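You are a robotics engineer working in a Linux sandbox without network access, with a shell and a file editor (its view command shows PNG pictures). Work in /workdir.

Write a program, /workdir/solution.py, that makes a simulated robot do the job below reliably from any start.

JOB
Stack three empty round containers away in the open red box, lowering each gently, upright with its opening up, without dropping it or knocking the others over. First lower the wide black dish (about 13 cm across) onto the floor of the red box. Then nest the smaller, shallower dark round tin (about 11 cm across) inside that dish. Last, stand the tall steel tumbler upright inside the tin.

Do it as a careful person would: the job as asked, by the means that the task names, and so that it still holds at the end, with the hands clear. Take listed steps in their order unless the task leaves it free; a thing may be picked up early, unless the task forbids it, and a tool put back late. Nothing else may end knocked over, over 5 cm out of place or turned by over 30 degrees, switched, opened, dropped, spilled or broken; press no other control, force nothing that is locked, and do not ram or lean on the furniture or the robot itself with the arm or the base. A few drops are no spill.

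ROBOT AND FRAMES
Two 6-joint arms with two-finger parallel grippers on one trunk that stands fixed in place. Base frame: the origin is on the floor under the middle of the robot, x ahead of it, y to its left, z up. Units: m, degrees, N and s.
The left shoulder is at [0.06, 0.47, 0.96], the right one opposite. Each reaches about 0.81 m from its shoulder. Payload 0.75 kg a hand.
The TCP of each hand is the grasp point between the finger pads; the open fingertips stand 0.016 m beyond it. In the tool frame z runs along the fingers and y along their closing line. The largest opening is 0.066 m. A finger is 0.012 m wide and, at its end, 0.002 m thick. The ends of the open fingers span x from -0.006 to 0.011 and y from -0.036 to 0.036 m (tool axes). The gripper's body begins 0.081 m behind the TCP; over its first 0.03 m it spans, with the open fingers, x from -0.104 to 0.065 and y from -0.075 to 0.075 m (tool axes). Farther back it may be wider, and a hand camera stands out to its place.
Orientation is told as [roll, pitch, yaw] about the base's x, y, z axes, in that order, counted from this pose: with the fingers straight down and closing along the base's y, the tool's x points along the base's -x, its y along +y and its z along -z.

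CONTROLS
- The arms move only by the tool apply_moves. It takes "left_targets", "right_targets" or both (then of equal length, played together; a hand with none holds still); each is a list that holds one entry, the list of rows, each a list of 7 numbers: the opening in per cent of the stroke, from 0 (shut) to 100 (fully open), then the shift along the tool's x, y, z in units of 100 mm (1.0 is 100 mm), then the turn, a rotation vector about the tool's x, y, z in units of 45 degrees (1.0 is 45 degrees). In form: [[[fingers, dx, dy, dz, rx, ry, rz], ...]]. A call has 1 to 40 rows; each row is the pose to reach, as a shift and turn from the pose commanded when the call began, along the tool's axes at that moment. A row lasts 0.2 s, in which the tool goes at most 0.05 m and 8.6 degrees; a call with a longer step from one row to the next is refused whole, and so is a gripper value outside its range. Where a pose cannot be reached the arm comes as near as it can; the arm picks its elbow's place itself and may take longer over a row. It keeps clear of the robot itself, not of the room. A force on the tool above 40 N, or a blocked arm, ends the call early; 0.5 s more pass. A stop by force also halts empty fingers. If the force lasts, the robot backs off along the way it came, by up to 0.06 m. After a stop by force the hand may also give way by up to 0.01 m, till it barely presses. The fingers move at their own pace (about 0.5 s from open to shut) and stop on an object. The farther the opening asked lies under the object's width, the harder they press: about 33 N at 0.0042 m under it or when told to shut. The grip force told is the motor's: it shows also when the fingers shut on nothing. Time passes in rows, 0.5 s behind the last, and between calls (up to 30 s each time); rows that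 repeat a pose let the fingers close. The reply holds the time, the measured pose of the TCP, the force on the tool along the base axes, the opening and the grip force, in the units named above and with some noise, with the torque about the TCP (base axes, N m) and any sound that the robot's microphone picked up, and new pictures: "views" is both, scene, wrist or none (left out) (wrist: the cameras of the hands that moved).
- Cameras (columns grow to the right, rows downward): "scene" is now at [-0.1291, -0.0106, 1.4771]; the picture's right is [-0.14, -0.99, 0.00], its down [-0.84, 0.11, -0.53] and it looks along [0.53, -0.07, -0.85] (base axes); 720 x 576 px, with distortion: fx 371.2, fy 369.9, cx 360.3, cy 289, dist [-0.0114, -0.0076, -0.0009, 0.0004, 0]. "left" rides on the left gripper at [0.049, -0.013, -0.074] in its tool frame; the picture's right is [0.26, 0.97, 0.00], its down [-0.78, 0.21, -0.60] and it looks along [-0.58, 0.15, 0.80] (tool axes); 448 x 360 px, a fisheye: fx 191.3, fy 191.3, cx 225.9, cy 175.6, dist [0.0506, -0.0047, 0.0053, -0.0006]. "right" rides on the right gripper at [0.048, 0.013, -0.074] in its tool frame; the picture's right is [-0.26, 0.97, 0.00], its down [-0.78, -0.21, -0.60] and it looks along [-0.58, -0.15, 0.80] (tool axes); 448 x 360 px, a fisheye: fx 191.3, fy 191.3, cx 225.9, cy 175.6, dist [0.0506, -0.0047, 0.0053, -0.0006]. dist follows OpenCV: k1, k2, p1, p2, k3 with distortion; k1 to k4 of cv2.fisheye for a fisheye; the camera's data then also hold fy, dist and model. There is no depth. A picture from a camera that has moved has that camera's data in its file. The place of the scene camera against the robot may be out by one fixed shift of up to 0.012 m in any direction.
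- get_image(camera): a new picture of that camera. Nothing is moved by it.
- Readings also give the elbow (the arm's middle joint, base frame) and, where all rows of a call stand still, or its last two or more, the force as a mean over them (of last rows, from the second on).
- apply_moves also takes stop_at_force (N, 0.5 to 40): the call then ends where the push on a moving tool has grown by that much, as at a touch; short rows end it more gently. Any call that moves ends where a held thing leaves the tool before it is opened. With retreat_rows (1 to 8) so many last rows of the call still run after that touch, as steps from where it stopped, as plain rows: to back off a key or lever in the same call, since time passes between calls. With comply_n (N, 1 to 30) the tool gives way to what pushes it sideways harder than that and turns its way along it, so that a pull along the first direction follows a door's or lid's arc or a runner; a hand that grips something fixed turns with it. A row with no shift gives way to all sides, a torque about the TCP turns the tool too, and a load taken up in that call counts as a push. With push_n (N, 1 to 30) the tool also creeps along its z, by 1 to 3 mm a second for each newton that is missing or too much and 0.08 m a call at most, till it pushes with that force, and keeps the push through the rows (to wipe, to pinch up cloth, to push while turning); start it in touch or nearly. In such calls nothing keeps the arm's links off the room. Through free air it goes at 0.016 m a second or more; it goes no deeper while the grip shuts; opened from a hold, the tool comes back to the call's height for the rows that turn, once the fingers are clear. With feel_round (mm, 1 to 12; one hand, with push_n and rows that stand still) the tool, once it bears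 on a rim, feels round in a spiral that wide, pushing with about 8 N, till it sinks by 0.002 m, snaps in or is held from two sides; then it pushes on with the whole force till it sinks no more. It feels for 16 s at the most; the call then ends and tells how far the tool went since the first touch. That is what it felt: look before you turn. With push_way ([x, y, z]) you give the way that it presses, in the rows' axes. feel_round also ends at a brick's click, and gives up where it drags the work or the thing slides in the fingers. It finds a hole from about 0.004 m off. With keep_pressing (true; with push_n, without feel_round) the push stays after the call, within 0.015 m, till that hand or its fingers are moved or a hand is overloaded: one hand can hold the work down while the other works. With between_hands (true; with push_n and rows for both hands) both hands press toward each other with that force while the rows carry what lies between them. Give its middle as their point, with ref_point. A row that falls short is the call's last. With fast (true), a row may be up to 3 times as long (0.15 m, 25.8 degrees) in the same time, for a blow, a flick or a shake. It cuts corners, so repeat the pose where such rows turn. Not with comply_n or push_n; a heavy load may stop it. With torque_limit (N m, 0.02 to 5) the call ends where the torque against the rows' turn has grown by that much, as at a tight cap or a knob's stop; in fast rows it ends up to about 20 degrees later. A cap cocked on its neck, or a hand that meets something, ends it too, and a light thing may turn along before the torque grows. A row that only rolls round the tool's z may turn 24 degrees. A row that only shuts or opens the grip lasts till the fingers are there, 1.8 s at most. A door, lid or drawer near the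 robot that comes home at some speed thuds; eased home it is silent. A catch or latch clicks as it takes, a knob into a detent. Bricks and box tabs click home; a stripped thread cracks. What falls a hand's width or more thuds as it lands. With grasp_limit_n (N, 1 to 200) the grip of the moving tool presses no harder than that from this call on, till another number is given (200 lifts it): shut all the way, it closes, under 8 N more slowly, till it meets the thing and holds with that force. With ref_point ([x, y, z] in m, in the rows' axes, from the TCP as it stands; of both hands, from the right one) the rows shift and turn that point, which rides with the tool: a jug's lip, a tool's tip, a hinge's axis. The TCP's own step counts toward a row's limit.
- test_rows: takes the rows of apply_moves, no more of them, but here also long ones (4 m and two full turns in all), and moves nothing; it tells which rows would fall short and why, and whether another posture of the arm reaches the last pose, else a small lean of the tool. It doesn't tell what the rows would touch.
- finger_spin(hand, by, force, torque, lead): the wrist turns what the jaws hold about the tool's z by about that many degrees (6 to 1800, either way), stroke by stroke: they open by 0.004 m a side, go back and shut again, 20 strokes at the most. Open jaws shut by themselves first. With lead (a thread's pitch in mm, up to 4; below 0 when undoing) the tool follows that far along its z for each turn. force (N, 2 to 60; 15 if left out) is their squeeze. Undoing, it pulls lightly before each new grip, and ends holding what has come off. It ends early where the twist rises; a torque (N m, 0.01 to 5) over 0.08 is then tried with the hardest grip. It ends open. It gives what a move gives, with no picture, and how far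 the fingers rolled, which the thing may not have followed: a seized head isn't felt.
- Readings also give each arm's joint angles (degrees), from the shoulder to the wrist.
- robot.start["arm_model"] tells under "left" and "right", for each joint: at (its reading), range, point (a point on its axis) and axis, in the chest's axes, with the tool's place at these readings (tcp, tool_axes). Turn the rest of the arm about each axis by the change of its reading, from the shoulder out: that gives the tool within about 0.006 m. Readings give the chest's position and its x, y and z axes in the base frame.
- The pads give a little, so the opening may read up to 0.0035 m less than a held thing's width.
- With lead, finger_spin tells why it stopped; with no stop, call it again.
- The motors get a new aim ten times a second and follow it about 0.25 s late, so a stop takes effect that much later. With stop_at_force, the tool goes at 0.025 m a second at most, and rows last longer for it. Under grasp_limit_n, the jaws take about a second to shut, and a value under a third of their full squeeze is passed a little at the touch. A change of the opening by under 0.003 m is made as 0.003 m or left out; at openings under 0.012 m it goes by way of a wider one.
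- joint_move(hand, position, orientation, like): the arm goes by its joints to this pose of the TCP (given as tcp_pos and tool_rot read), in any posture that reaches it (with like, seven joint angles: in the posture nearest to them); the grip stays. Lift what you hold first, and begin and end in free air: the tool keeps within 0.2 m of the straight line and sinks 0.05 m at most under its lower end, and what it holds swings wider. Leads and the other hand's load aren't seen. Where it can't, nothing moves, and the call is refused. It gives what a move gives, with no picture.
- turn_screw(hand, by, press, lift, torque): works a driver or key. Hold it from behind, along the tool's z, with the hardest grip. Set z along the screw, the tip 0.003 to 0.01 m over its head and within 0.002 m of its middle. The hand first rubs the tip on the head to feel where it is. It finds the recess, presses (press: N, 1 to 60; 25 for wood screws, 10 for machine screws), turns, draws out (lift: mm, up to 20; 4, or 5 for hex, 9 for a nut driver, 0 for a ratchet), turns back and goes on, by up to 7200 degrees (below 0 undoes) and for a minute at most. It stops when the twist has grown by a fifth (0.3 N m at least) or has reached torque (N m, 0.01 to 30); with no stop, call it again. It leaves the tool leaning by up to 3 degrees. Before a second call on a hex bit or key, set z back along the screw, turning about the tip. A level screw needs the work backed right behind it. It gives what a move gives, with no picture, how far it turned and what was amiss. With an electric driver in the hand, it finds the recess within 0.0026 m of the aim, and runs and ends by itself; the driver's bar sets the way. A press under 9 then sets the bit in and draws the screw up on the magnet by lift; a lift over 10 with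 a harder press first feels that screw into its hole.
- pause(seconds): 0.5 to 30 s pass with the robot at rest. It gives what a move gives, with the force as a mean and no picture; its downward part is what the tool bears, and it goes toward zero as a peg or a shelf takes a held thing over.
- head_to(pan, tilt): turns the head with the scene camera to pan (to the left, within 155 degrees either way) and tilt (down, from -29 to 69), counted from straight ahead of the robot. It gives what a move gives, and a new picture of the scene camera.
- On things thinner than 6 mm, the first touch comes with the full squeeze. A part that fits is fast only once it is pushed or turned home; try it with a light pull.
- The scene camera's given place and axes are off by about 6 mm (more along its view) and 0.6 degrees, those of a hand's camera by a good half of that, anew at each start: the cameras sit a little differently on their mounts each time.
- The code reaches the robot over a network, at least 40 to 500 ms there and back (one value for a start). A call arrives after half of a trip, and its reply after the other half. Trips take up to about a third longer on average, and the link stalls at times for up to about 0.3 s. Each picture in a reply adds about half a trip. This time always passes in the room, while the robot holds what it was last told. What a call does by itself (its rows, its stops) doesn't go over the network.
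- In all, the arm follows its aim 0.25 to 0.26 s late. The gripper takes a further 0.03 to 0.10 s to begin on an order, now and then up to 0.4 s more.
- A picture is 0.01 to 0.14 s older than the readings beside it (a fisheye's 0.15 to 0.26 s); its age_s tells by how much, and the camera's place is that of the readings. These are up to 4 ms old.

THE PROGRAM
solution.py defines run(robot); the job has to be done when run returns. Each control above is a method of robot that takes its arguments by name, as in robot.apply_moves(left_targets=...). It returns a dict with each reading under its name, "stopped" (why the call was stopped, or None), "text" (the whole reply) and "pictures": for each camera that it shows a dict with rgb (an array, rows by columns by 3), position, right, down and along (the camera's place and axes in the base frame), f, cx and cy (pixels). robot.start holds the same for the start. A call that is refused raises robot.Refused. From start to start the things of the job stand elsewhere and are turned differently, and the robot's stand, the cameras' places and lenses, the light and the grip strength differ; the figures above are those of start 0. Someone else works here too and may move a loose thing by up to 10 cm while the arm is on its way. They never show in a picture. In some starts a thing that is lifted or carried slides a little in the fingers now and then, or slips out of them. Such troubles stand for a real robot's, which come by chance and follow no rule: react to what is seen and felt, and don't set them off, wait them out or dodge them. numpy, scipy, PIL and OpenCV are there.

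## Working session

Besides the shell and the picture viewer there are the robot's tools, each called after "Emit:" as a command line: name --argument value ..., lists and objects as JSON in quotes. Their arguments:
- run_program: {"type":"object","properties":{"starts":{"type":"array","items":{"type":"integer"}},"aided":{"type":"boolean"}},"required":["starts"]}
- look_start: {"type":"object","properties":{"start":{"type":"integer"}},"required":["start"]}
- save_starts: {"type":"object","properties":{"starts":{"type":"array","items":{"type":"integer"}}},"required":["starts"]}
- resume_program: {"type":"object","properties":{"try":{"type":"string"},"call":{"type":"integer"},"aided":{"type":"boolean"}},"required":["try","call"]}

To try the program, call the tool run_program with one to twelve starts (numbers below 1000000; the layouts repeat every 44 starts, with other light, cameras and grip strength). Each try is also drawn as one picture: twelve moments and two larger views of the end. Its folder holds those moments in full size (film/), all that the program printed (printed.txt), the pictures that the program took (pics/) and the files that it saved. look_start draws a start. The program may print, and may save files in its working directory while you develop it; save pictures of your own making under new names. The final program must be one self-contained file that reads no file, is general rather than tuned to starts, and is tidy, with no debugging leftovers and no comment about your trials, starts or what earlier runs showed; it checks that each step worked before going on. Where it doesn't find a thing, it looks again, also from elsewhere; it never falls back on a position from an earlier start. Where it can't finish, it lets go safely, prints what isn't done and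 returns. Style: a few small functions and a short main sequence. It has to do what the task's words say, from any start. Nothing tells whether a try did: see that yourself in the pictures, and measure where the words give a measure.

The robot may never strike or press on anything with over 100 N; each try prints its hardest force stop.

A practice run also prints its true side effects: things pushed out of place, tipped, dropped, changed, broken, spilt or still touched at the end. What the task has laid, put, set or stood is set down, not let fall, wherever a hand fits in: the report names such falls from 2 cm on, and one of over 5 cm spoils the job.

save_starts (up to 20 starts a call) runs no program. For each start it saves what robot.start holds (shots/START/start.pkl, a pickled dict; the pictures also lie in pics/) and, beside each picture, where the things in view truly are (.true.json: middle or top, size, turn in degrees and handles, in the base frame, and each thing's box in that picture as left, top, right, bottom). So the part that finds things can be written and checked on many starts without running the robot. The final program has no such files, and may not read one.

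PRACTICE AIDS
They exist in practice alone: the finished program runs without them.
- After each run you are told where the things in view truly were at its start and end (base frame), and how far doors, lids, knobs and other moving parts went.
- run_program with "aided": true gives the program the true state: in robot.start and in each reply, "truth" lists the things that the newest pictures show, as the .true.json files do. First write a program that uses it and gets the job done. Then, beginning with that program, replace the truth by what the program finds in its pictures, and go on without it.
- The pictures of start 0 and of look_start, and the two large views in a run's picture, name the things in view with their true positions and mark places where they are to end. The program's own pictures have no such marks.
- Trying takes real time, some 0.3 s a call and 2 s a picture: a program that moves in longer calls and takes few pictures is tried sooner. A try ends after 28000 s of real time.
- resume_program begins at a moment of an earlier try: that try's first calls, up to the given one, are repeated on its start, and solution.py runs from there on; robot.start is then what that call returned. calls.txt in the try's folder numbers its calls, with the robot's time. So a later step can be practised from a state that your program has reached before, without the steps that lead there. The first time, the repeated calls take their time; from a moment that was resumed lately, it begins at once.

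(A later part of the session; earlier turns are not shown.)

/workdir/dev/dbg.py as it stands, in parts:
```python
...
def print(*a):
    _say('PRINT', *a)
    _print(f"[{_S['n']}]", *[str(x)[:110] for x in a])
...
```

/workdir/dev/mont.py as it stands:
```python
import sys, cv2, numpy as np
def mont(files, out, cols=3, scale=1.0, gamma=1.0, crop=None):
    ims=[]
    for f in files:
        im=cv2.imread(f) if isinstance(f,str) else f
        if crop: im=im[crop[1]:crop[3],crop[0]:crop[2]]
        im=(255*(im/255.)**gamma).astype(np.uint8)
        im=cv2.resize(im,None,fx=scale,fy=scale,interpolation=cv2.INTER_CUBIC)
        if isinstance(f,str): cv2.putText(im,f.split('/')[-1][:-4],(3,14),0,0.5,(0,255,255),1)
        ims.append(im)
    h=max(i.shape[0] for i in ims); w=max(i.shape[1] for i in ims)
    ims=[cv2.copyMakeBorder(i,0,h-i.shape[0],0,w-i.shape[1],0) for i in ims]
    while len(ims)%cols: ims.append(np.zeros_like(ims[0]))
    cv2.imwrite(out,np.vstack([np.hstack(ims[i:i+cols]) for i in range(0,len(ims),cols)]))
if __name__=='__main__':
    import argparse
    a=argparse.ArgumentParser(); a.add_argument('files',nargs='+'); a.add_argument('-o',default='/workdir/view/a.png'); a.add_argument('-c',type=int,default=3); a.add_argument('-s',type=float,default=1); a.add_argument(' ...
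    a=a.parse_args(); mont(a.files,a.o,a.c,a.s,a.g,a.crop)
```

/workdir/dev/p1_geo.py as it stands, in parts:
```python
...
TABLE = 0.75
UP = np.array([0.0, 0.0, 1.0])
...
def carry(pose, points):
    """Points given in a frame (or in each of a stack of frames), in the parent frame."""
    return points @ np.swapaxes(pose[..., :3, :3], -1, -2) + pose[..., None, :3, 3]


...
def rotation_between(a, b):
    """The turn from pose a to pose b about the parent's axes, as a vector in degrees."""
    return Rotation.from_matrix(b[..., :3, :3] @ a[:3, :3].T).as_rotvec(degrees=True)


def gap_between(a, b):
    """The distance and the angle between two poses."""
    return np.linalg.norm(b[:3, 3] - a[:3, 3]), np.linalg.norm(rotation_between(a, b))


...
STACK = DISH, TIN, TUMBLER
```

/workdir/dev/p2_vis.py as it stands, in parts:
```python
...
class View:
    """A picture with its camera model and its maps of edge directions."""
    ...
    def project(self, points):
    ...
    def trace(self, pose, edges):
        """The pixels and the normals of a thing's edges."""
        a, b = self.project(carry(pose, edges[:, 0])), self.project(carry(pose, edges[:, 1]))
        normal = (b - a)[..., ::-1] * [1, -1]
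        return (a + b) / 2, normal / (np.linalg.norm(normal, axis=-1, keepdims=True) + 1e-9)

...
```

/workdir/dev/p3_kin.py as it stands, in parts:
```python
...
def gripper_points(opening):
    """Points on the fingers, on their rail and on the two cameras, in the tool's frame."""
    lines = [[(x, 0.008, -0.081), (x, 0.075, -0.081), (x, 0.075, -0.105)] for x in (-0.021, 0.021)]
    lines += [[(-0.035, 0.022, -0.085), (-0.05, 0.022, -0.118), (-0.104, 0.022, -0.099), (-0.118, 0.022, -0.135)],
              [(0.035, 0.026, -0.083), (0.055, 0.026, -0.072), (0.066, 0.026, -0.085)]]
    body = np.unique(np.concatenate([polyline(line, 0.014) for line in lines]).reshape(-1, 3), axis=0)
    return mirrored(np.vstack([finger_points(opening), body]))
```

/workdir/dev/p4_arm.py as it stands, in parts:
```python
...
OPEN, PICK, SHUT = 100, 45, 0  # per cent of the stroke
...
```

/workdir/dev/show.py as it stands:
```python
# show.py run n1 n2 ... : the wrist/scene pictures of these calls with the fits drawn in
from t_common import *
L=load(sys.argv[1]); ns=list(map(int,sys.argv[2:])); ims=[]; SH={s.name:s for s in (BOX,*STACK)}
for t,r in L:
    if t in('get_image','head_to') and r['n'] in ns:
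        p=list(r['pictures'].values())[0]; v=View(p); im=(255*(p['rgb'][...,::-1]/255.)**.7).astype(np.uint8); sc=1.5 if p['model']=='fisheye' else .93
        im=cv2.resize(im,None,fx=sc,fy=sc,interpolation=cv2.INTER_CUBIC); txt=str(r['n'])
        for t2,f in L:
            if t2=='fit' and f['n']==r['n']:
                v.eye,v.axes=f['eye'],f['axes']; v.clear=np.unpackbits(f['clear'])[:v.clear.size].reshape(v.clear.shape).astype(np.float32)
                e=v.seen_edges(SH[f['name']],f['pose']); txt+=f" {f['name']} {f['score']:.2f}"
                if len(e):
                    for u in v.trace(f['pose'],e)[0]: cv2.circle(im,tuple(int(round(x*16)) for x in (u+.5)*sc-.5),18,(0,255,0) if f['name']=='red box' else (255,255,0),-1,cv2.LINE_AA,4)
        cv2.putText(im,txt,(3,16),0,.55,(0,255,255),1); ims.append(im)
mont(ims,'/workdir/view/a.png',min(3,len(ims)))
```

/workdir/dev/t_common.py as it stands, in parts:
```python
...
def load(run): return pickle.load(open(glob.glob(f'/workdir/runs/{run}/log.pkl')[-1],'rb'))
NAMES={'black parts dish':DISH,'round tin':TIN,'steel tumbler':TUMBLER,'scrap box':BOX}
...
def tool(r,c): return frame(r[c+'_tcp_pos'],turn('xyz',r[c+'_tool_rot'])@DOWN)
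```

View /workdir/view/a.png

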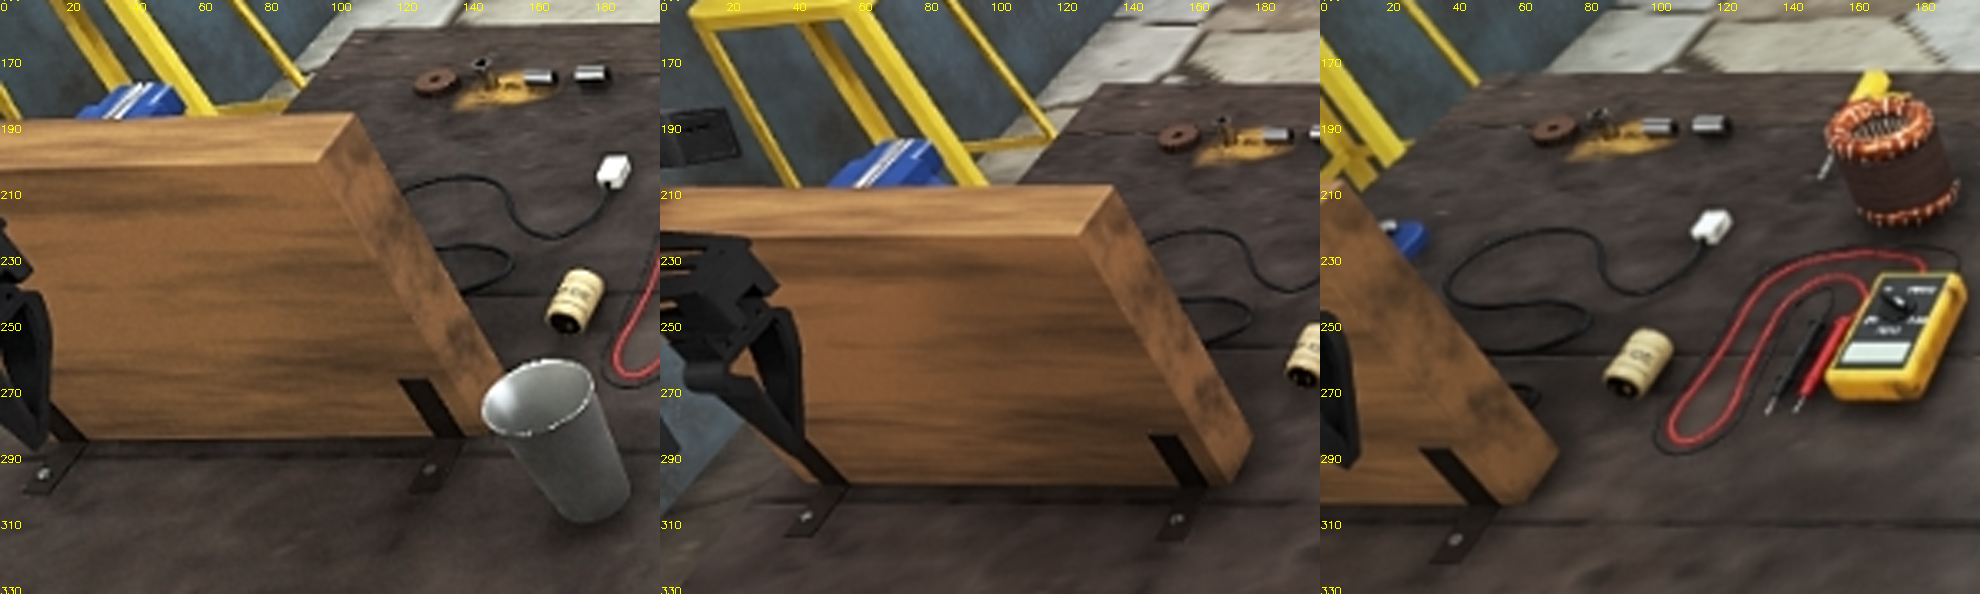

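```bash
cd /workdir/dev; python - <<'E'
from t_common import *
from scipy.optimize import least_squares
v=View([r for t,r in load('016_start34') if t=='head_to'][0]['pictures']['scene'])
px=np.array([(172.7,297.9),(179.4,282.4),(126.7,221.2),(137,206.4),(47,296.4)])-.35
def P(p):
    x,y,t,h,w=p; return np.array([(x,y,TABLE),(x+t,y,TABLE),(x,y,TABLE+h),(x+t,y,TABLE+h),(x,y+w,TABLE)])
r=least_squares(lambda p:(v.project(P(p))-px).ravel(),[.52,.54,.05,.3,.3]); print(1000*r.x,r.fun)
L=load('016_start37'); r=[r for t,r in L if t=='apply_moves' and r['n']==211][0]
Q=carry(tool(r,'left'),gripper_points(.066)); print(1000*Q[Q[:,1]>.56])
import json
for s in range(44):
    d={t['name']:t for t in json.load(open(f'/workdir/shots/{s}/pics/000_scene.true.json'))['things']}
    c=d['steel tumbler']['centre']
    if c[1]>.33: print(s,c,end='; ')
E
grep -h "SURVEY" ../runs/016_start34/trace.txt | head -1
```

```text
[521.9 538.2  57.6 267.  371.5] [ 0.2 -0.9  0.6 -0.  -0.6  0.1 -0.   0.3 -0.   0.5]
[[ 453.5  563.9  984.7]
 [ 548.9  637.5 1032.2]
 [ 542.3  625.6 1018.5]
 [ 535.6  613.7 1004.8]
 [ 528.2  606.1 1014.4]
 [ 520.9  598.4 1024. ]
 [ 513.5  590.7 1033.6]
 [ 506.1  583.1 1043.2]
 [ 499.4  571.4 1031.1]
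 [ 455.   569.9 1015.9]
 [ 445.1  589.2 1035.6]
 [ 441.8  579.9 1013.7]
 [ 583.8  611.3 1038.1]
 [ 577.1  599.4 1024.4]
 [ 570.5  587.5 1010.7]
 [ 563.1  579.8 1020.3]
 [ 555.7  572.2 1029.9]
 [ 548.3  564.5 1039.4]]
3 [0.419, 0.35, 0.807]; 4 [0.382, 0.408, 0.807]; 8 [0.498, 0.381, 0.807]; 9 [0.441, 0.38, 0.807]; 12 [0.569, 0.334, 0.807]; 20 [0.479, 0.461, 0.807]; 22 [0.495, 0.381, 0.807]; 25 [0.436, 0.337, 0.807]; 26 [0.5, 0.366, 0.807]; 28 [0.373, 0.4, 0.807]; 35 [0.407, 0.411, 0.807]; 36 [0.548, 0.332, 0.807]; 37 [0.503, 0.47, 0.807]; 38 [0.378, 0.344, 0.807]; 39 [0.451, 0.437, 0.807]; 41 [0.468, 0.398, 0.807]; 43 [0.523, 0.378, 0.807]; [3] SURVEY red box [392.2 -66.2] off [-5.8  6.8] dish [ 379.9 -307.6] off [-5.1  9.4] tin [362.3 225.5] off [-2.7  6.5] tumbler [513.1 172.1] off [-0.9  7.1] yaw -30.37 edge 0.30
```

```bash
cd /workdir/dev; sed -n '/^\[208\]/,$p' ../runs/016_start25/trace.txt | cut -c1-235; sed -n '/^\[196\]/,$p' ../runs/016_start36/trace.txt | cut -c1-235; sed -n '/^\[21\]/,/^\[40\]/p' ../runs/016_start4/trace.txt | cut -c1-200
```

```text
[208] SURVEY red box [432.9 -90.7] off [-4.1  0.3] tumbler [434.7 340.9] off [-1.3  3.9] dish [ 424.5 -116.0] off [-4.5  4.0] tin [ 424.0 -120.5] off [-4.0  0.5] yaw 71.77 edge 0.35
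[208] PICK left tumbler [417.7 372.0 854.4] tooltilt 35.20 stretch 296.48 cl -35.53 q [-30.0  20.0 121.0  60.0  34.0  67.0] cpu 0.05
[210]  go l [417.7 372.0 933.7] calls 2 off [-1.6  0.3 -0.5  0.1  0.3 -0.1] lean 0.00
[211]  grip 45 w 30.00 moved [-0.8 -0.7 -2.4]
[213]   sight l tumbler 0.80 128 seen [-4.3 -6.1 10.0 -0.1  0.9  0.0] err [ 2.7  8.9 -2.3 -1.9  1.2 -0.2]
[214]  go l [417.7 372.0 909.4] calls 1 off [ 1.1  1.4 -0.1  0.0 -0.2  0.1] lean 0.00
[215]   sight l tumbler 0.84 133 seen [ 0.1 -0.7  3.5 -0.0  0.7  0.0] err [ 2.4  9.5 -4.7 -1.7  0.9 -0.5]
[219]  lower to 0.00 got -0.61 calls 4 off [-0.7 -0.2] w 30.00 tau -1.91
[220]  grip 0 w 5.30 moved [ 0.2 -0.3 -0.3]
[222]   hold 0.93 change [ 7.5  1.4  4.5  0.0  0.1 -0.6] held true-est (box axes) [ 2.6 -0.8  1.2] tilt true 10 est 0.00 w 3.40
[223]  go l [ 417.6  372.7 1000.9] calls 1 off [-2.6  0.9 -0.3 -0.1 -0.3 -0.1] lean 0.00
[224]   hold 0.93 change [ 0.1 -0.2  0.0  0.2  0.1  0.0] held true-est (box axes) [-3.0 -0.0 -0.6] tilt true 9 est 0.00 w 3.40
[224] PLACE BOX [-31.1  -0.9   8.7] left tumbler [439.2 -86.8 862.4] tooltilt 35.03 stretch 573.16 cl 7.72 q [-59.0  63.0  41.0  16.0  44.0 146.0] dip 0.00
[226]  go l [ 439.2  -86.8 1001.9] calls 2 off [0.2 0.9 0.6 0.5 0.3 0.0] lean 2.25
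[228]   hold 0.57 change [-6.0 -1.1 -4.8 -0.3 -0.2  0.6] held true-est (box axes) [-12.7  -9.8   1.2] tilt true 11 est 1.31 w 3.40
[228]   sight l red box 0.80 56 seen [11.8  9.0 -3.3  1.2 -0.6 -2.5] err [-3.6  6.3 -5.7 -3.6  0.4  1.7] held true-est (box axes) [ -6.0 -13.9   0.9] tilt true 11 est 2.40 w 3.40
[230]  lower to 115.00 got 114.16 calls 2 off [-3.1  3.8] w 3.40 tau -1.77 held true-est (box axes) [ -4.2 -15.1   0.8] tilt true 11 est 1.88 w 3.40
[231]   hold 0.70 change [ 5.9 -2.4 -1.3  1.8 -0.3 -0.4] held true-est (box axes) [ -5.6 -10.0  -3.7] tilt true 11 est 1.35 w 3.40
[231]   sight l red box 0.81 47 seen [-2.6 -0.7  3.8  0.5 -0.4 -0.4] err [-2.7  6.1 -6.7 -3.7  0.3  1.9] held true-est (box axes) [-5.7 -9.0 -2.7] tilt true 11 est 1.31 w 3.40
[235]  lower to 65.00 got 65.98 calls 4 off [ 1.1 -0.2] w 3.40 tau -2.22 held true-est (box axes) [-5.0 -9.5 -2.7] tilt true 10 est 0.44 w 3.40
[236]   hold 0.65 change [-5.6  2.4  1.4 -1.8  0.3  0.4] held true-est (box axes) [ -5.8 -13.4   1.3] tilt true 10 est 1.27 w 3.40
[245]  lower to -15.00 got 4.75 calls 9 off [ 2.2 -2.0] w 3.40 tau -5.39 held true-est (box axes) [ -2.5 -13.9   1.4] tilt true 10 est 0.55 w 3.40
[246]  grip 30 w 19.40 moved [ 0.2  1.2 -7.7]
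[248]  go l [446.4 -93.4 896.7] calls 2 off [ 0.3  0.2 -0.2  0.2  0.1 -0.1] lean 0.00
[250]  go l [447.3 -92.6 913.7] calls 1 off [-1.0 -0.4 -0.2 -0.3 -0.1 -0.1] lean 0.00
[251]  grip 100 w 65.70 moved [ 0.4 -0.3  3.5]
[251] LEFT tumbler 0.31 37.02
[252]   sight l red box 0.93 71 seen [ 1.6 -3.5 -3.0 -0.2  0.0 -0.5] err [-4.3  8.7 -4.4 -3.6  0.4  2.2]
[252] CHECK tumbler True 0.75 155 top in box [-36.0 -21.8  13.4] tilt 1.53 true [-37.1 -21.7  12.0] 0
[255]  go l [ 280.0  580.0 1080.0] calls 3 off [-0.5 -0.2  0.0 -0.6 -0.4 -0.2] lean 0.00
[255] PRINT The dish, the tin and the tumbler are stacked in the box.
[196] SURVEY red box [ 520.5 -111.7] off [-21.5  10.3] tumbler [529.8  80.6] off [-17.2  10.6] dish [532.8 -82.3] off [-21.2  10.7] tin [532.6 -83.1] off [-22.4   7.9] yaw 61.97 edge 0.49
[196] PICK right tumbler [497.9  96.2 854.4] tooltilt 35.20 stretch 611.10 cl -35.53 q [ 51.0  82.0   6.0   7.0  58.0 160.0] cpu 0.92
[199]  go r [497.9  96.2 934.0] calls 3 off [-0.6  0.6  1.4 -0.0 -0.1 -0.1] lean 9.25
[200]  grip 45 w 29.70 moved [-0.8  0.9 -0.6]
[202]   sight r tumbler 0.98 41 seen [-1.8  1.1 -3.4 -0.2 -1.1 -0.0] err [-17.9  11.0   0.1  -1.9  -0.2   0.0]
[204]  go r [497.9  96.2 909.4] calls 2 off [ 0.7 -0.8 -1.0  0.1 -0.2  0.1] lean 7.00
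[205]   sight r tumbler 1.00 49 seen [-0.3 -1.2  5.4  0.2  0.0  0.0] err [-17.8  11.7  -3.5  -1.9  -0.1   0.0]
[210]  lower to 0.00 got -3.67 calls 5 off [-1.8  0.1] w 29.70 tau -2.90
[211]  grip 0 w 8.50 moved [ 1.0 -0.5  0.0]
[212] !! stopped stopped in row 3 (right hand): the force on the tool passed its limit 
[213]   hold 0.85 change [ 3.5  0.3  1.1 -1.5 -0.4  0.1] held true-est (box axes) [-0.8  6.4  1.1] tilt true 7 est 4.46 w 6.20
[214] !! stopped stopped in row 10 (right hand): the force on the tool passed its limit
[214] PRINT Starting afresh: the right arm was stopped twice: stopped in row 10 (right hand): the force on the tool passed its limit at 40 N (the readings are from after the stop); the commanded pose is now the measured one.
[215]  go r [ 488.4   89.5 1003.1] calls 1 off [-1.2  0.8 -4.5 -0.3  0.4  0.3] lean 3.75
[217]  go r [ 400.0 -450.0 1080.0] calls 2 off [-1.6 -1.7 -1.8  1.4 -0.2 -0.2] lean 0.00
[218] SURVEY red box [ 520.6 -111.8] off [-21.4  10.2] dish [532.8 -82.3] off [-21.2  10.7] tin [532.7 -83.2] off [-22.3   7.8] yaw 61.97 edge 0.49
[218] PLACE BOX [30.9  2.8  8.7] right tumbler [499.9 -75.8 862.6] tooltilt 35.40 stretch 504.14 cl 7.19 q [ 36.0  48.0  70.0  33.0  36.0 118.0] dip 0.00
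[219]  go r [ 499.9  -75.8 1001.0] calls 1 off [-1.8 -1.6 -3.9 -1.0 -0.2  0.2] lean 0.00
[221]   hold 0.71 change [-3.5 -0.3  2.3  1.5  0.2 -0.1] held true-est (box axes) [0.9 7.0 3.6] tilt true 4 est 0.70 w 6.20
[221]   sight r red box 0.83 20 seen [ 1.1  4.8 -3.7  0.1 -0.5 -2.7] err [-20.1   9.6  -2.5  -2.0   0.6   1.6] held true-est (box axes) [3.5 5.4 2.8] tilt true 4 est 1.54 w 6.20
[223]  lower to 115.00 got 114.30 calls 2 off [0.1 0.8] w 6.20 tau 1.14 held true-est (box axes) [4.2 6.4 2.3] tilt true 4 est 0.58 w 6.20
[224]   hold 0.67 change [ 0.5  0.6  0.1 -0.2  0.0 -0.1] held true-est (box axes) [3.3 5.5 2.2] tilt true 4 est 0.00 w 6.20
[224] PRINT Starting afresh: the red box seems to have moved.
[225]  go r [ 497.8  -70.9 1004.5] calls 1 off [ 0.5 -0.9 -4.8 -0.2  0.1 -0.0] lean 0.00
[226]  go r [ 400.0 -450.0 1080.0] calls 1 off [-2.3 -0.7 -2.4  0.8  0.0 -0.1] lean 0.00
[227] SURVEY red box [ 520.6 -111.8] off [-21.4  10.2] dish [532.8 -82.3] off [-21.2  10.7] tin [532.7 -83.2] off [-22.3   7.8] yaw 62.00 edge 0.49
[227] PLACE BOX [30.9  2.8  8.7] right tumbler [497.0 -80.9 865.8] tooltilt 35.25 stretch 511.88 cl 10.58 q [ 33.0  49.0  67.0  37.0  44.0 105.0] dip 0.00
[228]  go r [ 497.0  -80.9 1004.2] calls 1 off [ 1.1 -0.8 -5.4 -0.6  0.4  0.1] lean 0.00
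[230]   hold 0.70 change [-0.3 -0.2  0.2  0.2  0.1  0.1] held true-est (box axes) [2.0 5.4 2.1] tilt true 4 est 1.15 w 6.20
[230]   sight r red box 0.75 18 seen [-3.4  0.7 -3.1  0.5 -0.1 -1.7] err [-19.6   9.2  -1.2  -2.2   0.7   2.1] held true-est (box axes) [2.0 6.1 0.8] tilt true 4 est 1.27 w 6.20
[231]  lower to 115.00 got 113.45 calls 1 off [ 1.2 -1.5] w 6.20 tau 2.27 held true-est (box axes) [3.0 8.2 0.1] tilt true 4 est 0.76 w 6.20
[232]   hold 0.76 change [ 0.2  0.4 -0.4 -0.3 -0.0 -0.0] held true-est (box axes) [2.5 7.1 0.0] tilt true 4 est 0.66 w 6.20
[232]   sight r red box 0.80 22 seen [ 2.2  4.8 -4.2 -0.2 -0.3  0.4] err [-20.2   8.1   0.0  -2.3   0.8   2.1] held true-est (box axes) [ 3.9  7.1 -1.2] tilt true 4 est 0.79 w 6.20
[236]  lower to 65.00 got 65.08 calls 4 off [-0.5 -0.6] w 6.20 tau -2.48 held true-est (box axes) [ 4.1  9.3 -1.6] tilt true 5 est 0.30 w 6.20
[237]   hold 0.88 change [ 3.4 -0.6 -1.9 -1.0 -0.3  0.2] held true-est (box axes) [ 2.8  5.8 -4.8] tilt true 5 est 0.66 w 6.20
[244]  lower to -15.00 got 9.62 calls 7 off [0.9 1.0] w 6.20 tau -5.68 held true-est (box axes) [ 2.4  7.2 -4.5] tilt true 6 est 0.31 w 6.20
[245]  grip 30 w 20.00 moved [-0.3  0.2  0.2]
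[247]  go r [499.8 -82.4 902.3] calls 2 off [ 0.5  0.5  0.8 -0.0  0.4 -0.0] lean 0.00
[249]  go r [499.5 -81.1 913.0] calls 1 off [-0.1 -1.0 -0.9  0.1 -0.1  0.2] lean 0.00
[250]  grip 100 w 66.00 moved [ 0.2 -0.1  1.6]
[250] LEFT tumbler 0.60 30.15
[251]   sight r red box 0.88 89 seen [ 4.7 -1.0  5.9 -0.6  1.3  1.0] err [-24.4   9.2  -5.3  -2.3  -0.2   1.1]
[251] CHECK tumbler True 0.85 110 top in box [37.1 15.6 14.6] tilt 0.87 true [39.9 14.4 12.0] 0
[252]  go r [494.7 -80.2 913.4] calls 1 off [ 1.0 -0.6 -0.8  0.1  0.1  0.0] lean 0.00
[253]  go r [ 280.0 -580.0 1080.0] calls 1 off [-6.9  1.9  4.6  0.5 -0.7 -0.7] lean 0.00
[253] PRINT The dish, the tin and the tumbler are stacked in the box.
[21] SURVEY red box [432.8  69.1] off [ 7.8 -1.9] dish [ 383.8 -191.0] off [12.8 -7.0] tin [430.0 284.6] off [9.0 1.6] tumbler [392.2 412.8] off [10.2  4.8] yaw -174.15 edge 0.31
[21] PICK right dish [ 401.6 -129.8  790.1] tooltilt 11.00 stretch 516.63 cl -102.41 q [  47.0   56.0   63.0   -5.0   71.0 -112.0] cpu 1.18
[23]  go r [ 401.6 -129.8  939.6] calls 2 off [-0.6 -1.2 -2.1 -0.7  0.7 -0.1] lean 0.00
[24]  grip 45 w 30.00 moved [ 0.8  1.0 -0.4]
[26]   sight r dish 0.82 115 seen [-4.0  3.3 -2.6 -1.4 -1.5 -0.0] err [  9.9 -15.2   1.0  -0.5   2.2   2.0]
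[27]  go r [ 401.6 -129.8  845.1] calls 1 off [-0.7  1.9  2.8  0.4 -0.3  0.3] lean 0.00
[28]   sight r dish 0.85 96 seen [ -1.8  -6.5 -11.2  -0.9   3.3   0.0] err [11.6 -8.3  5.7 -1.7  3.4  2.2]
[33]  lower to 0.00 got -0.83 calls 5 off [-1.1 -0.5] w 30.00 tau -2.61
[34]  grip 0 w 0.00 moved [ 0.1  0.2 -0.8]
[34] PRINT Starting afresh: the fingers did not get the wall of the dish.
[35]  grip 14 w 10.00 moved [-1.1  0.3 -1.2]
[36]  go r [ 399.5 -129.8  919.8] calls 1 off [ 0.9  0.8  2.2  0.2 -0.5 -0.1] lean 0.00
[38]  go r [ 280.0 -580.0 1080.0] calls 2 off [-0.0 -1.0 -2.9  0.5  0.5 -0.2] lean 0.00
[39]  grip 100 w 65.50 moved [-0.2 -1.1  0.3]
[40] SURVEY red box [432.9  69.2] off [ 7.9 -1.8] dish [ 406.5 -257.0] off [13.5 -9.0] tin [429.9 284.6] off [8.9 1.6] tumbler [392.3 412.8] off [10.3  4.8] yaw -174.17 edge 0.31
```

```bash
cd /workdir/dev; python show.py 016_start25 215 222 224 228 236 247 ; cp ../view/a.png ../view/b.png; python - <<'E'
from t_common import *
L=load('016_start25')
for t,r in L:
    if r.get('n') in (215,222,224,228) and r.get('truth'): print(r['n'],[x for x in r['truth'] if 'tumb' in x['name']])
E
```

```text
215 [{'name': 'steel tumbler', 'centre': [0.436, 0.337, 0.807], 'size': [0.076, 0.074, 0.114], 'yaw': -85.0, 'tilt': 0, 'foot_top_z': [0.75, 0.864]}]
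222 [{'name': 'steel tumbler', 'centre': [0.448, 0.347, 0.836], 'size': [0.076, 0.074, 0.114], 'yaw': -70.0, 'tilt': 10, 'foot_top_z': [0.772, 0.9]}]
224 [{'name': 'steel tumbler', 'centre': [0.443, 0.344, 0.954], 'size': [0.076, 0.074, 0.114], 'yaw': -71.0, 'tilt': 9, 'foot_top_z': [0.89, 1.018]}]
228 [{'name': 'steel tumbler', 'centre': [0.427, -0.127, 0.957], 'size': [0.076, 0.074, 0.114], 'yaw': -139.0, 'tilt': 11, 'foot_top_z': [0.892, 1.022]}]
```

View /workdir/view/b.png

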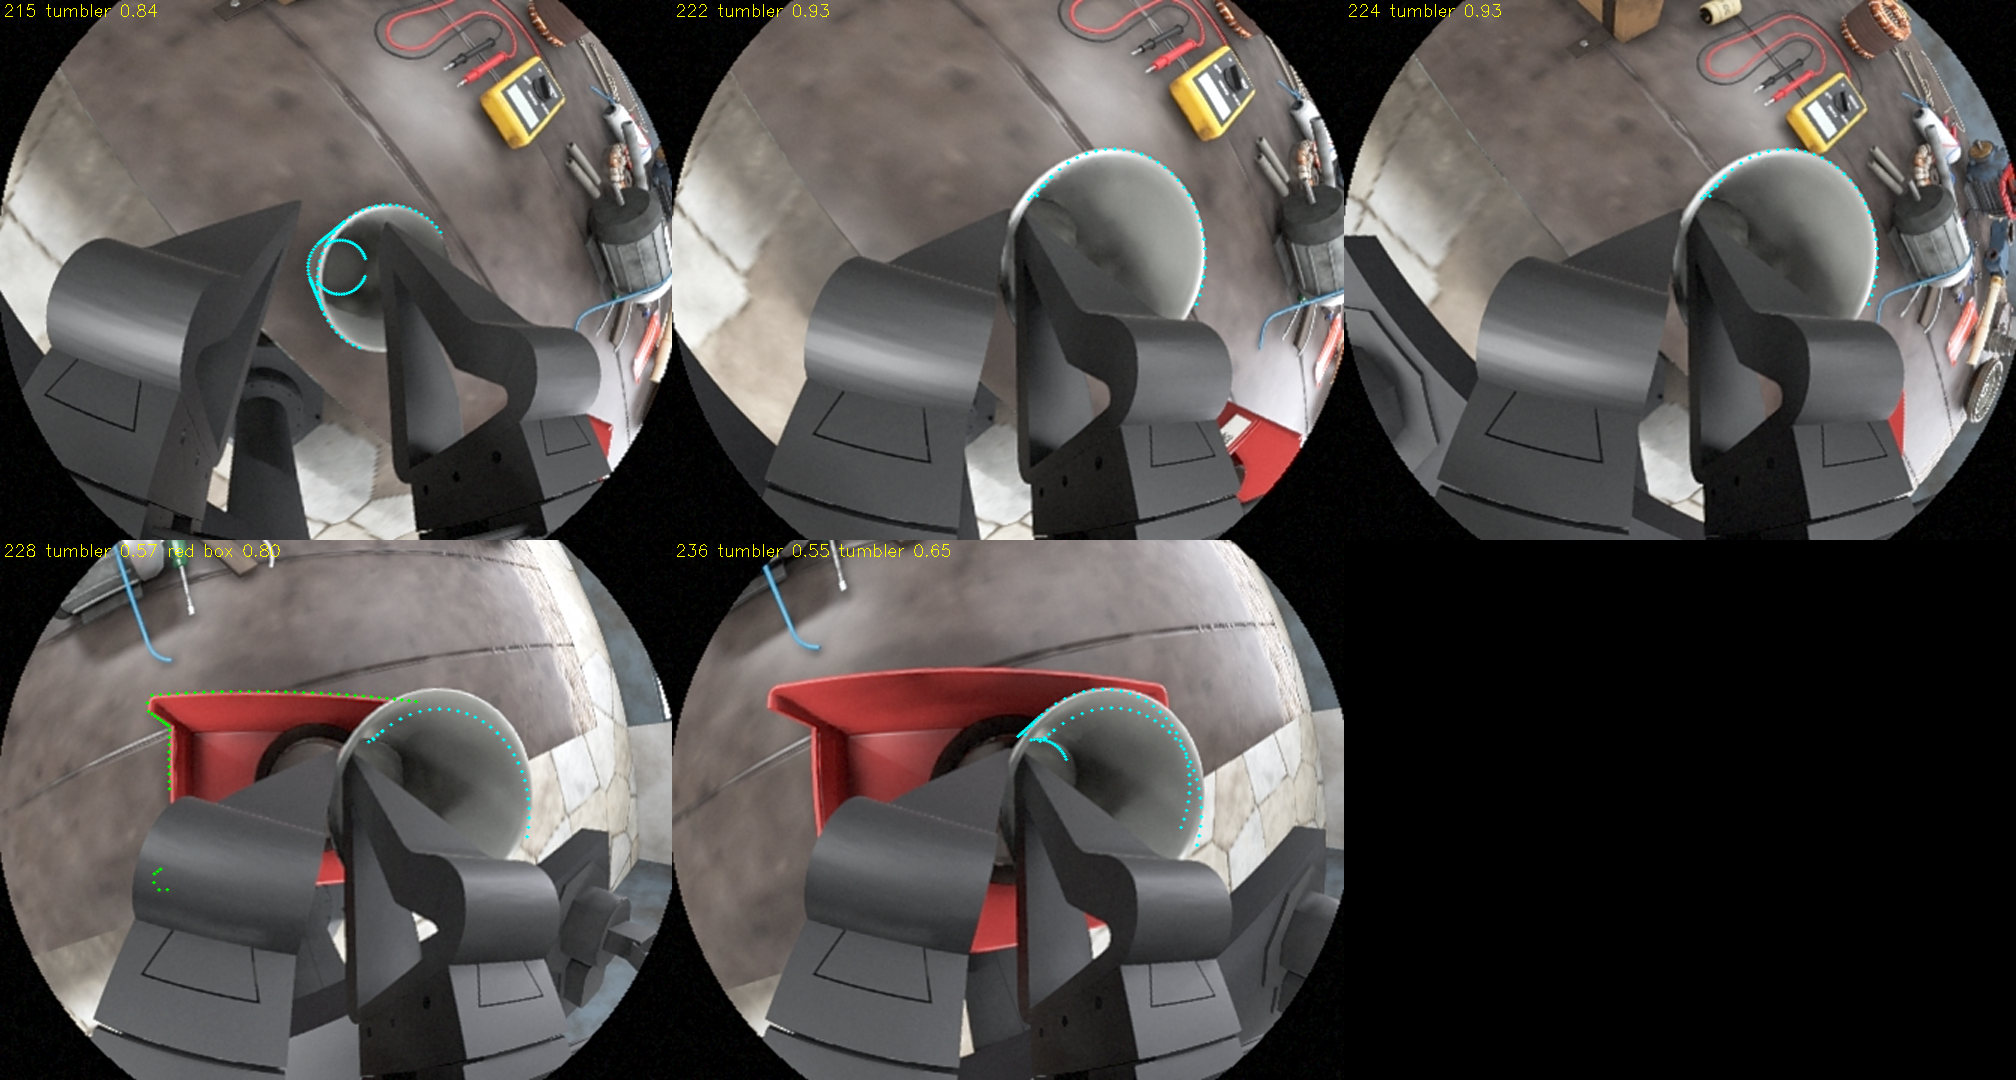

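```bash
cd /workdir/dev; cat > t30.py <<'E'
from t_common import *
import re
rows=[]
for d in sorted(sum((glob.glob('/workdir/runs/'+a) for a in sys.argv[1:]),[])):
    L=pickle.load(open(d+'/log.pkl','rb')); T=open(d+'/trace.txt').read().split('\n'); R={r['n']:(t,r) for t,r in L if t in('apply_moves','get_image','head_to')}
    for l in T:
        m=re.match(r'\[(\d+)\] PICK (\w+) (\w+)',l)
        if m: side,name=m[2],m[3]; cup={c.name:c for c in STACK}[name]
        m=re.match(r'\[(\d+)\]  grip 0 w (\S+)',l)
        if m and float(m[2])>.5:
            n=int(m[1]); tr=lambda k:[x for x in R[k][1].get('truth') or [] if NAMES.get(x['name']) is cup]
            a=next(tr(k)[0] for k in range(n,0,-1) if tr(k)); k1=next(k for k in range(n,n+9) if tr(k)); b=tr(k1)[0]
            P0=tool(R[n][1],side); P1=tool(R[k1-1][1],side)
            rad=P0[:3,3]-a['centre']; rad[2]=0; y=P0[:3,1]*np.sign(P0[:3,1]@rad); y[2]=0; y/=np.linalg.norm(y); tan=np.cross(UP,y)
            tilt=np.degrees(np.arcsin(P0[:3,2]@tan)); flip=np.sign(P0[:3,1]@rad)
            dyaw=(b['yaw']-a['yaw']-rotation_between(P0,P1)[2]+180)%360-180
            dc=1000*(np.array(b['centre'])-a['centre']-(P1-P0)[:3,3])
            rows.append((name,tilt,f"{d.split('runs/')[1]:13s} {name:7s} {side[0]} flip {flip:+.0f} tilt {tilt:5.0f} dyaw {dyaw:5.0f} truetilt {b['tilt']:2d} dc rad {dc@y:5.1f} tan {dc@tan:5.1f} z {dc[2]:5.1f} w {float(m[2]):.1f}->{1000*R[k1-1][1][side+'_grip_width']:.1f}"))
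for r in sorted(rows):
    if abs(r[1])>float(__import__('os').environ.get('MINTILT',0)) or r[0]=='tumbler': print(r[2])
E
MINTILT=9 python t30.py '013*' '014*' '015*' '016*'
```

```text
014_start12   dish    r flip +1 tilt   -34 dyaw    -0 truetilt  0 dc rad   0.3 tan   0.2 z  -0.3 w 2.6->30.1
015_start35   dish    r flip +1 tilt   -26 dyaw    -0 truetilt  1 dc rad   0.4 tan   0.2 z  -1.2 w 3.6->29.9
015_start28   dish    r flip -1 tilt    18 dyaw    -0 truetilt  0 dc rad   0.0 tan  -0.3 z  -0.9 w 2.4->30.0
016_start25   tin     r flip +1 tilt   -36 dyaw    -0 truetilt  1 dc rad   0.7 tan   0.3 z  -2.3 w 3.8->29.6
015_start22   tin     r flip +1 tilt   -33 dyaw    -0 truetilt  1 dc rad  -0.5 tan  -0.9 z  -0.2 w 3.5->30.0
013_start1    tin     r flip +1 tilt   -17 dyaw     0 truetilt  3 dc rad  -0.1 tan   0.2 z  -1.8 w 2.7->29.9
016_start30   tin     r flip +1 tilt   -16 dyaw     0 truetilt  3 dc rad   0.2 tan  -1.0 z  -0.8 w 2.4->29.9
014_start2    tin     r flip +1 tilt   -14 dyaw    -0 truetilt  2 dc rad   0.5 tan  -0.0 z  -1.0 w 3.2->29.5
014_start19   tin     l flip +1 tilt   -11 dyaw    -0 truetilt  0 dc rad  -0.4 tan   0.2 z  -0.3 w 3.5->29.9
015_start28   tin     l flip -1 tilt    10 dyaw     0 truetilt  1 dc rad  -0.1 tan  -0.1 z  -0.7 w 2.0->30.0
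016_start37   tin     l flip -1 tilt    14 dyaw    -0 truetilt  2 dc rad  -0.4 tan   0.2 z  -0.3 w 2.9->29.9
014_start6    tin     r flip -1 tilt    16 dyaw     0 truetilt  2 dc rad   0.1 tan   0.3 z  -0.7 w 3.1->30.0
016_start34   tin     l flip -1 tilt    17 dyaw     0 truetilt  1 dc rad  -0.5 tan  -0.4 z  -0.4 w 2.0->30.0
014_start9    tin     r flip -1 tilt    24 dyaw     0 truetilt  0 dc rad  -0.3 tan   0.3 z  -0.1 w 2.8->29.7
016_start36   tumbler r flip -1 tilt   -40 dyaw    -0 truetilt  5 dc rad  -1.1 tan   0.0 z   0.0 w 8.5->29.7
016_start25   tumbler l flip -1 tilt   -36 dyaw    -0 truetilt  7 dc rad  -0.4 tan  -0.0 z  -0.3 w 5.3->30.0
014_start9    tumbler l flip -1 tilt   -34 dyaw     0 truetilt  3 dc rad   0.4 tan   0.3 z  -0.8 w 4.5->30.0
016_start30   tumbler l flip -1 tilt   -33 dyaw     0 truetilt  1 dc rad  -0.2 tan  -0.2 z  -0.1 w 5.4->29.9
016_start21   tumbler l flip -1 tilt   -27 dyaw    -0 truetilt  1 dc rad  -1.9 tan   0.1 z  -1.0 w 4.4->30.0
016_start36   tumbler l flip -1 tilt   -17 dyaw    -0 truetilt  4 dc rad  -1.2 tan  -0.9 z   0.3 w 3.9->29.9
014_start2    tumbler r flip -1 tilt   -15 dyaw     0 truetilt  1 dc rad   0.0 tan  -1.1 z  -0.4 w 3.6->30.0
014_start19   tumbler l flip -1 tilt    -9 dyaw     0 truetilt  2 dc rad  -0.4 tan  -0.8 z  -0.1 w 3.8->29.9
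013_start1    tumbler r flip +1 tilt    -3 dyaw     0 truetilt  2 dc rad   1.0 tan   0.1 z  -0.8 w 2.4->29.9
016_start21   tumbler r flip +1 tilt    -2 dyaw    -0 truetilt  1 dc rad  -0.4 tan   0.6 z  -1.3 w 2.2->30.0
014_start5    tumbler r flip +1 tilt    -2 dyaw    -0 truetilt  1 dc rad  -0.7 tan  -0.4 z  -0.9 w 3.6->30.0
013_start0    tumbler r flip +1 tilt    -2 dyaw     0 truetilt  0 dc rad  -1.2 tan  -0.2 z  -1.1 w 3.5->29.9
015_start23   tumbler l flip +1 tilt    -2 dyaw    -0 truetilt  1 dc rad  -0.4 tan  -0.1 z  -0.6 w 2.6->29.9
014_start9    tumbler r flip +1 tilt    -1 dyaw    -0 truetilt  0 dc rad  -1.2 tan  -0.3 z  -1.3 w 2.5->30.0
013_start1    tumbler l flip +1 tilt    -1 dyaw    -0 truetilt  0 dc rad  -1.0 tan  -1.6 z   0.1 w 3.4->29.9
016_start7    tumbler r flip +1 tilt     0 dyaw    -0 truetilt  1 dc rad   0.4 tan   0.1 z  -0.6 w 3.2->30.1
014_start6    tumbler l flip +1 tilt     1 dyaw    -0 truetilt  1 dc rad  -1.2 tan   0.2 z  -0.4 w 2.3->30.0
016_start4    tumbler l flip +1 tilt     1 dyaw    -0 truetilt  0 dc rad  -0.7 tan  -0.4 z  -0.4 w 3.7->29.5
015_start35   tumbler l flip +1 tilt     1 dyaw     0 truetilt  0 dc rad   0.2 tan  -0.0 z  -0.8 w 3.2->29.9
016_start7    tumbler l flip +1 tilt     1 dyaw    -0 truetilt  0 dc rad  -0.5 tan  -0.6 z  -0.6 w 3.8->30.1
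014_start6    tumbler r flip -1 tilt     2 dyaw     0 truetilt  1 dc rad  -0.3 tan   0.4 z   0.2 w 2.3->30.0
013_start0    tumbler l flip +1 tilt     4 dyaw    -0 truetilt  1 dc rad   0.4 tan   0.3 z  -0.9 w 2.3->29.9
014_start5    tumbler l flip +1 tilt     4 dyaw     0 truetilt  1 dc rad  -1.1 tan  -0.1 z   0.0 w 3.1->30.0
014_start12   tumbler l flip +1 tilt     5 dyaw     0 truetilt  1 dc rad  -0.0 tan  -0.5 z  -0.3 w 2.6->30.1
015_start28   tumbler l flip +1 tilt     6 dyaw     0 truetilt  1 dc rad  -0.4 tan   0.1 z  -0.2 w 2.8->29.9
016_start34   tumbler l flip +1 tilt    22 dyaw     0 truetilt  1 dc rad  -0.4 tan  -0.0 z  -0.2 w 5.0->30.0
015_start10   tumbler l flip +1 tilt    24 dyaw     0 truetilt  2 dc rad   0.6 tan   0.8 z  -1.9 w 4.1->29.9
014_start2    tumbler l flip +1 tilt    34 dyaw    -0 truetilt  1 dc rad  -0.4 tan  -0.3 z  -0.5 w 5.5->29.8
015_start22   tumbler l flip -1 tilt    37 dyaw     0 truetilt  4 dc rad   0.3 tan   0.5 z  -0.4 w 3.5->30.0
```

```bash
cd /workdir/dev; sed -i "s/tr=lambda k:\[x for x in R\[k\]\[1\].get('truth') or \[\] if/tr=lambda k:[x for x in R[k][1].get('truth') or [] if R[k][0]=='get_image' and/" t30.py; MINTILT=9 python t30.py '013*' '014*' '015*' '016*'
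```

```text
014_start12   dish    r flip +1 tilt   -34 dyaw     6 truetilt  3 dc rad   1.1 tan  -6.6 z  -2.0 w 2.6->2.2
015_start35   dish    r flip +1 tilt   -26 dyaw     5 truetilt  0 dc rad  -2.5 tan  -6.1 z  -0.8 w 3.6->3.6
015_start28   dish    r flip -1 tilt    18 dyaw     1 truetilt  1 dc rad   3.0 tan  -0.6 z  -1.6 w 2.4->2.4
016_start25   tin     r flip +1 tilt   -36 dyaw     2 truetilt  1 dc rad   0.7 tan  -4.2 z   0.4 w 3.8->3.8
015_start22   tin     r flip +1 tilt   -33 dyaw     5 truetilt  1 dc rad   1.4 tan  -6.1 z   1.0 w 3.5->3.5
013_start1    tin     r flip +1 tilt   -17 dyaw    10 truetilt  3 dc rad   3.2 tan  -8.5 z   3.2 w 2.7->2.7
016_start30   tin     r flip +1 tilt   -16 dyaw     9 truetilt  4 dc rad   2.2 tan  -8.4 z   3.1 w 2.4->2.4
014_start2    tin     r flip +1 tilt   -14 dyaw     5 truetilt  2 dc rad   2.0 tan  -4.4 z   2.3 w 3.2->3.2
014_start19   tin     l flip +1 tilt   -11 dyaw     0 truetilt  1 dc rad   3.0 tan   0.7 z   0.9 w 3.5->3.5
015_start28   tin     l flip -1 tilt    10 dyaw     3 truetilt  2 dc rad   0.7 tan  -2.0 z   1.6 w 2.0->1.9
016_start37   tin     l flip -1 tilt    14 dyaw    -5 truetilt  3 dc rad   3.3 tan   6.1 z   1.8 w 2.9->2.9
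014_start6    tin     r flip -1 tilt    16 dyaw    -5 truetilt  2 dc rad   0.5 tan   5.4 z   2.4 w 3.1->3.1
016_start34   tin     l flip -1 tilt    17 dyaw    -5 truetilt  1 dc rad   2.7 tan   3.0 z   0.7 w 2.0->2.0
014_start9    tin     r flip -1 tilt    24 dyaw     0 truetilt  0 dc rad   1.5 tan   0.5 z   1.1 w 2.8->2.8
016_start36   tumbler r flip -1 tilt   -40 dyaw     8 truetilt  7 dc rad   4.3 tan  -8.2 z  -0.7 w 8.5->6.2
016_start25   tumbler l flip -1 tilt   -36 dyaw    15 truetilt 10 dc rad   2.1 tan -15.3 z   1.1 w 5.3->3.4
014_start9    tumbler l flip -1 tilt   -34 dyaw     7 truetilt  3 dc rad   0.7 tan  -4.7 z   1.8 w 4.5->4.5
016_start30   tumbler l flip -1 tilt   -33 dyaw     5 truetilt  2 dc rad   4.4 tan  -6.4 z  -0.7 w 5.4->5.1
016_start21   tumbler l flip -1 tilt   -27 dyaw     6 truetilt  2 dc rad   3.2 tan  -4.7 z  -0.8 w 4.4->4.1
016_start36   tumbler l flip -1 tilt   -17 dyaw    16 truetilt  4 dc rad   2.9 tan -13.5 z   1.0 w 3.9->3.7
014_start2    tumbler r flip -1 tilt   -15 dyaw     3 truetilt  2 dc rad   3.4 tan  -4.0 z   0.9 w 3.6->3.4
014_start19   tumbler l flip -1 tilt    -9 dyaw     4 truetilt  1 dc rad   3.3 tan  -3.7 z   0.1 w 3.8->3.5
013_start1    tumbler r flip +1 tilt    -3 dyaw    -5 truetilt  2 dc rad   1.5 tan   1.6 z   0.6 w 2.4->2.4
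016_start21   tumbler r flip +1 tilt    -2 dyaw    -5 truetilt  1 dc rad  -0.8 tan   1.4 z   1.1 w 2.2->2.2
014_start5    tumbler r flip +1 tilt    -2 dyaw    -5 truetilt  1 dc rad   2.4 tan   2.0 z  -0.5 w 3.6->3.4
013_start0    tumbler r flip +1 tilt    -2 dyaw   -11 truetilt  3 dc rad   2.9 tan   4.8 z  -0.7 w 3.5->3.2
015_start23   tumbler l flip +1 tilt    -2 dyaw    -4 truetilt  1 dc rad   0.8 tan   1.9 z   0.1 w 2.6->2.6
014_start9    tumbler r flip +1 tilt    -1 dyaw    -4 truetilt  0 dc rad  -0.0 tan   2.8 z   0.8 w 2.5->2.5
013_start1    tumbler l flip +1 tilt    -1 dyaw    -1 truetilt  1 dc rad   1.2 tan  -0.3 z  -0.1 w 3.4->3.4
016_start7    tumbler r flip +1 tilt     0 dyaw     1 truetilt  1 dc rad   1.7 tan  -0.7 z   0.2 w 3.2->3.2
014_start6    tumbler l flip +1 tilt     1 dyaw    -3 truetilt  1 dc rad   1.0 tan   0.5 z   1.6 w 2.3->2.3
016_start4    tumbler l flip +1 tilt     1 dyaw    -3 truetilt  2 dc rad   0.4 tan   1.0 z  -0.0 w 3.7->3.6
015_start35   tumbler l flip +1 tilt     1 dyaw    -7 truetilt  0 dc rad   1.0 tan   4.0 z   0.4 w 3.2->3.2
016_start7    tumbler l flip +1 tilt     1 dyaw    -6 truetilt  1 dc rad   1.2 tan   2.0 z   0.1 w 3.8->3.8
014_start6    tumbler r flip -1 tilt     2 dyaw    -2 truetilt  1 dc rad   4.1 tan   1.7 z   0.1 w 2.3->2.3
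013_start0    tumbler l flip +1 tilt     4 dyaw    -4 truetilt  1 dc rad   1.3 tan   2.0 z   1.2 w 2.3->2.3
014_start5    tumbler l flip +1 tilt     4 dyaw    -6 truetilt  1 dc rad  -0.8 tan   1.2 z   0.7 w 3.1->2.9
014_start12   tumbler l flip +1 tilt     5 dyaw    -4 truetilt  1 dc rad   0.2 tan   1.0 z   1.1 w 2.6->2.6
015_start28   tumbler l flip +1 tilt     6 dyaw    -3 truetilt  1 dc rad   1.4 tan   2.5 z   0.2 w 2.8->2.5
016_start34   tumbler l flip +1 tilt    22 dyaw     5 truetilt  2 dc rad  -0.2 tan  -2.6 z  -0.3 w 5.0->4.8
015_start10   tumbler l flip +1 tilt    24 dyaw    -0 truetilt  2 dc rad  -5.3 tan   1.2 z   1.3 w 4.1->4.1
014_start2    tumbler l flip +1 tilt    34 dyaw    -5 truetilt  3 dc rad   3.8 tan   4.3 z  -1.8 w 5.5->5.1
015_start22   tumbler l flip -1 tilt    37 dyaw   -18 truetilt  3 dc rad   0.7 tan  11.4 z   0.4 w 3.5->3.5
```

```bash
cd /workdir/dev; cat > t31.py <<'E'
from t_common import *
for d in sorted(sum((glob.glob('/workdir/runs/'+a) for a in sys.argv[1:]),[])):
    L=pickle.load(open(d+'/log.pkl','rb')); prev={}; out=[]
    for t,r in L:
        if t!='apply_moves': continue
        k=list(r['kw'])[0]; h=k.split('_')[0]; rows=np.array(r['kw'][k][0]); P=tool(r,h)
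        if rows[-1,0]!=0 or r[h+'_grip_width']<.0005: prev.pop(h,None); continue
        c=[x for x in r.get('truth') or [] if x['name'] in NAMES and x['name']!='scrap box']
        if not c: continue
        x=min(c,key=lambda x:np.linalg.norm(x['centre']-P[:3,3])-(x['centre'][2]-.77))
        loc=1000*P[:3,:3].T@(x['centre']-P[:3,3]); low=x['foot_top_z'][0]
        if h in prev and prev[h][0]==x['name'] and low>.775 and prev[h][3]>.765:
            dd=loc-prev[h][1]; mv=gap_between(prev[h][2],P)
            if np.linalg.norm(dd)>3+mv[0]*12+mv[1]*.03: out.append(f"[{r['n']}] {x['name'][-4:]} {dd} moved {mv[0]*1000:.0f}/{mv[1]:.0f} w {prev[h][4]*1000:.1f}>{r[h+'_grip_width']*1000:.1f}")
        prev[h]=x['name'],loc,P,low,r[h+'_grip_width']
    print(d.split('runs/')[1],*out,sep='\n    ' if out else '')
E
python t31.py '013*' '014*' '015*' '016*'
```

```text
013_start0
    [140] bler [ 8.3 -7.1 -2.6] moved 346/19 w 2.3>2.3
013_start1
    [40] dish [-7.2 -4.1 -4.5] moved 319/27 w 3.7>3.7
    [45] dish [7.  8.9 4. ] moved 469/5 w 3.7>3.7
    [47] dish [-7.3 -8.8 -4. ] moved 468/4 w 3.7>3.7
    [97]  tin [-15.2  -6.7  -0.9] moved 183/137 w 2.7>2.7
    [98]  tin [-2.2  4.8 -0.1] moved 57/41 w 2.7>2.7
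    [185] bler [-13.6  -4.1  -4. ] moved 194/109 w 2.4>2.4
013_start2
013_start5
014_start12
    [37] dish [-7.3  4.3  0.5] moved 274/15 w 2.2>2.2
014_start19
014_start2
014_start5
014_start6
014_start9
    [34] dish [-3.5  7.9  0.5] moved 177/98 w 3.6>3.6
    [104]  tin [ 3.  -7.1  1.8] moved 350/2 w 2.8>2.8
    [106]  tin [-0.4  9.5 -2.7] moved 341/18 w 2.8>2.8
015_start10
    [130] bler [-7.2  2.   2.4] moved 316/16 w 4.1>3.8
015_start21
015_start22
    [46] dish [-7.5 -3.5  8.3] moved 191/138 w 2.2>2.2
    [202] bler [ 4.5  2.  -1.3] moved 123/0 w 3.5>3.5
    [204] bler [ 4.1 10.5 -1.9] moved 374/7 w 3.5>3.5
015_start23
    [84]  tin [ 7.3  6.3 -2. ] moved 199/120 w 2.2>2.2
    [129] bler [-7.5 -3.6 -1.1] moved 243/64 w 2.6>2.6
015_start28
015_start35
016_start21
    [37] dish [-5.4 -0.4 -4.7] moved 105/85 w 3.7>3.7
    [85]  tin [-6.6 -6.7 -2.6] moved 194/139 w 1.9>1.9
016_start25
    [223] bler [-4.9  2.9 -1.8] moved 119/0 w 3.4>3.4
016_start30
016_start34
    [33] dish [ 5.3  4.  -0.6] moved 125/0 w 3.6>3.6
016_start36
016_start37
    [39] dish [-14.3  -3.1  -7.8] moved 127/93 w 2.2>2.2
016_start4
    [57] dish [ -6.2 -17.6   5.9] moved 204/140 w 3.0>3.0
    [58] dish [-10.2  14.    0.8] moved 221/95 w 3.0>3.0
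016_start7
    [43] dish [-3.3 -3.8 -9. ] moved 222/105 w 3.8>3.8
```

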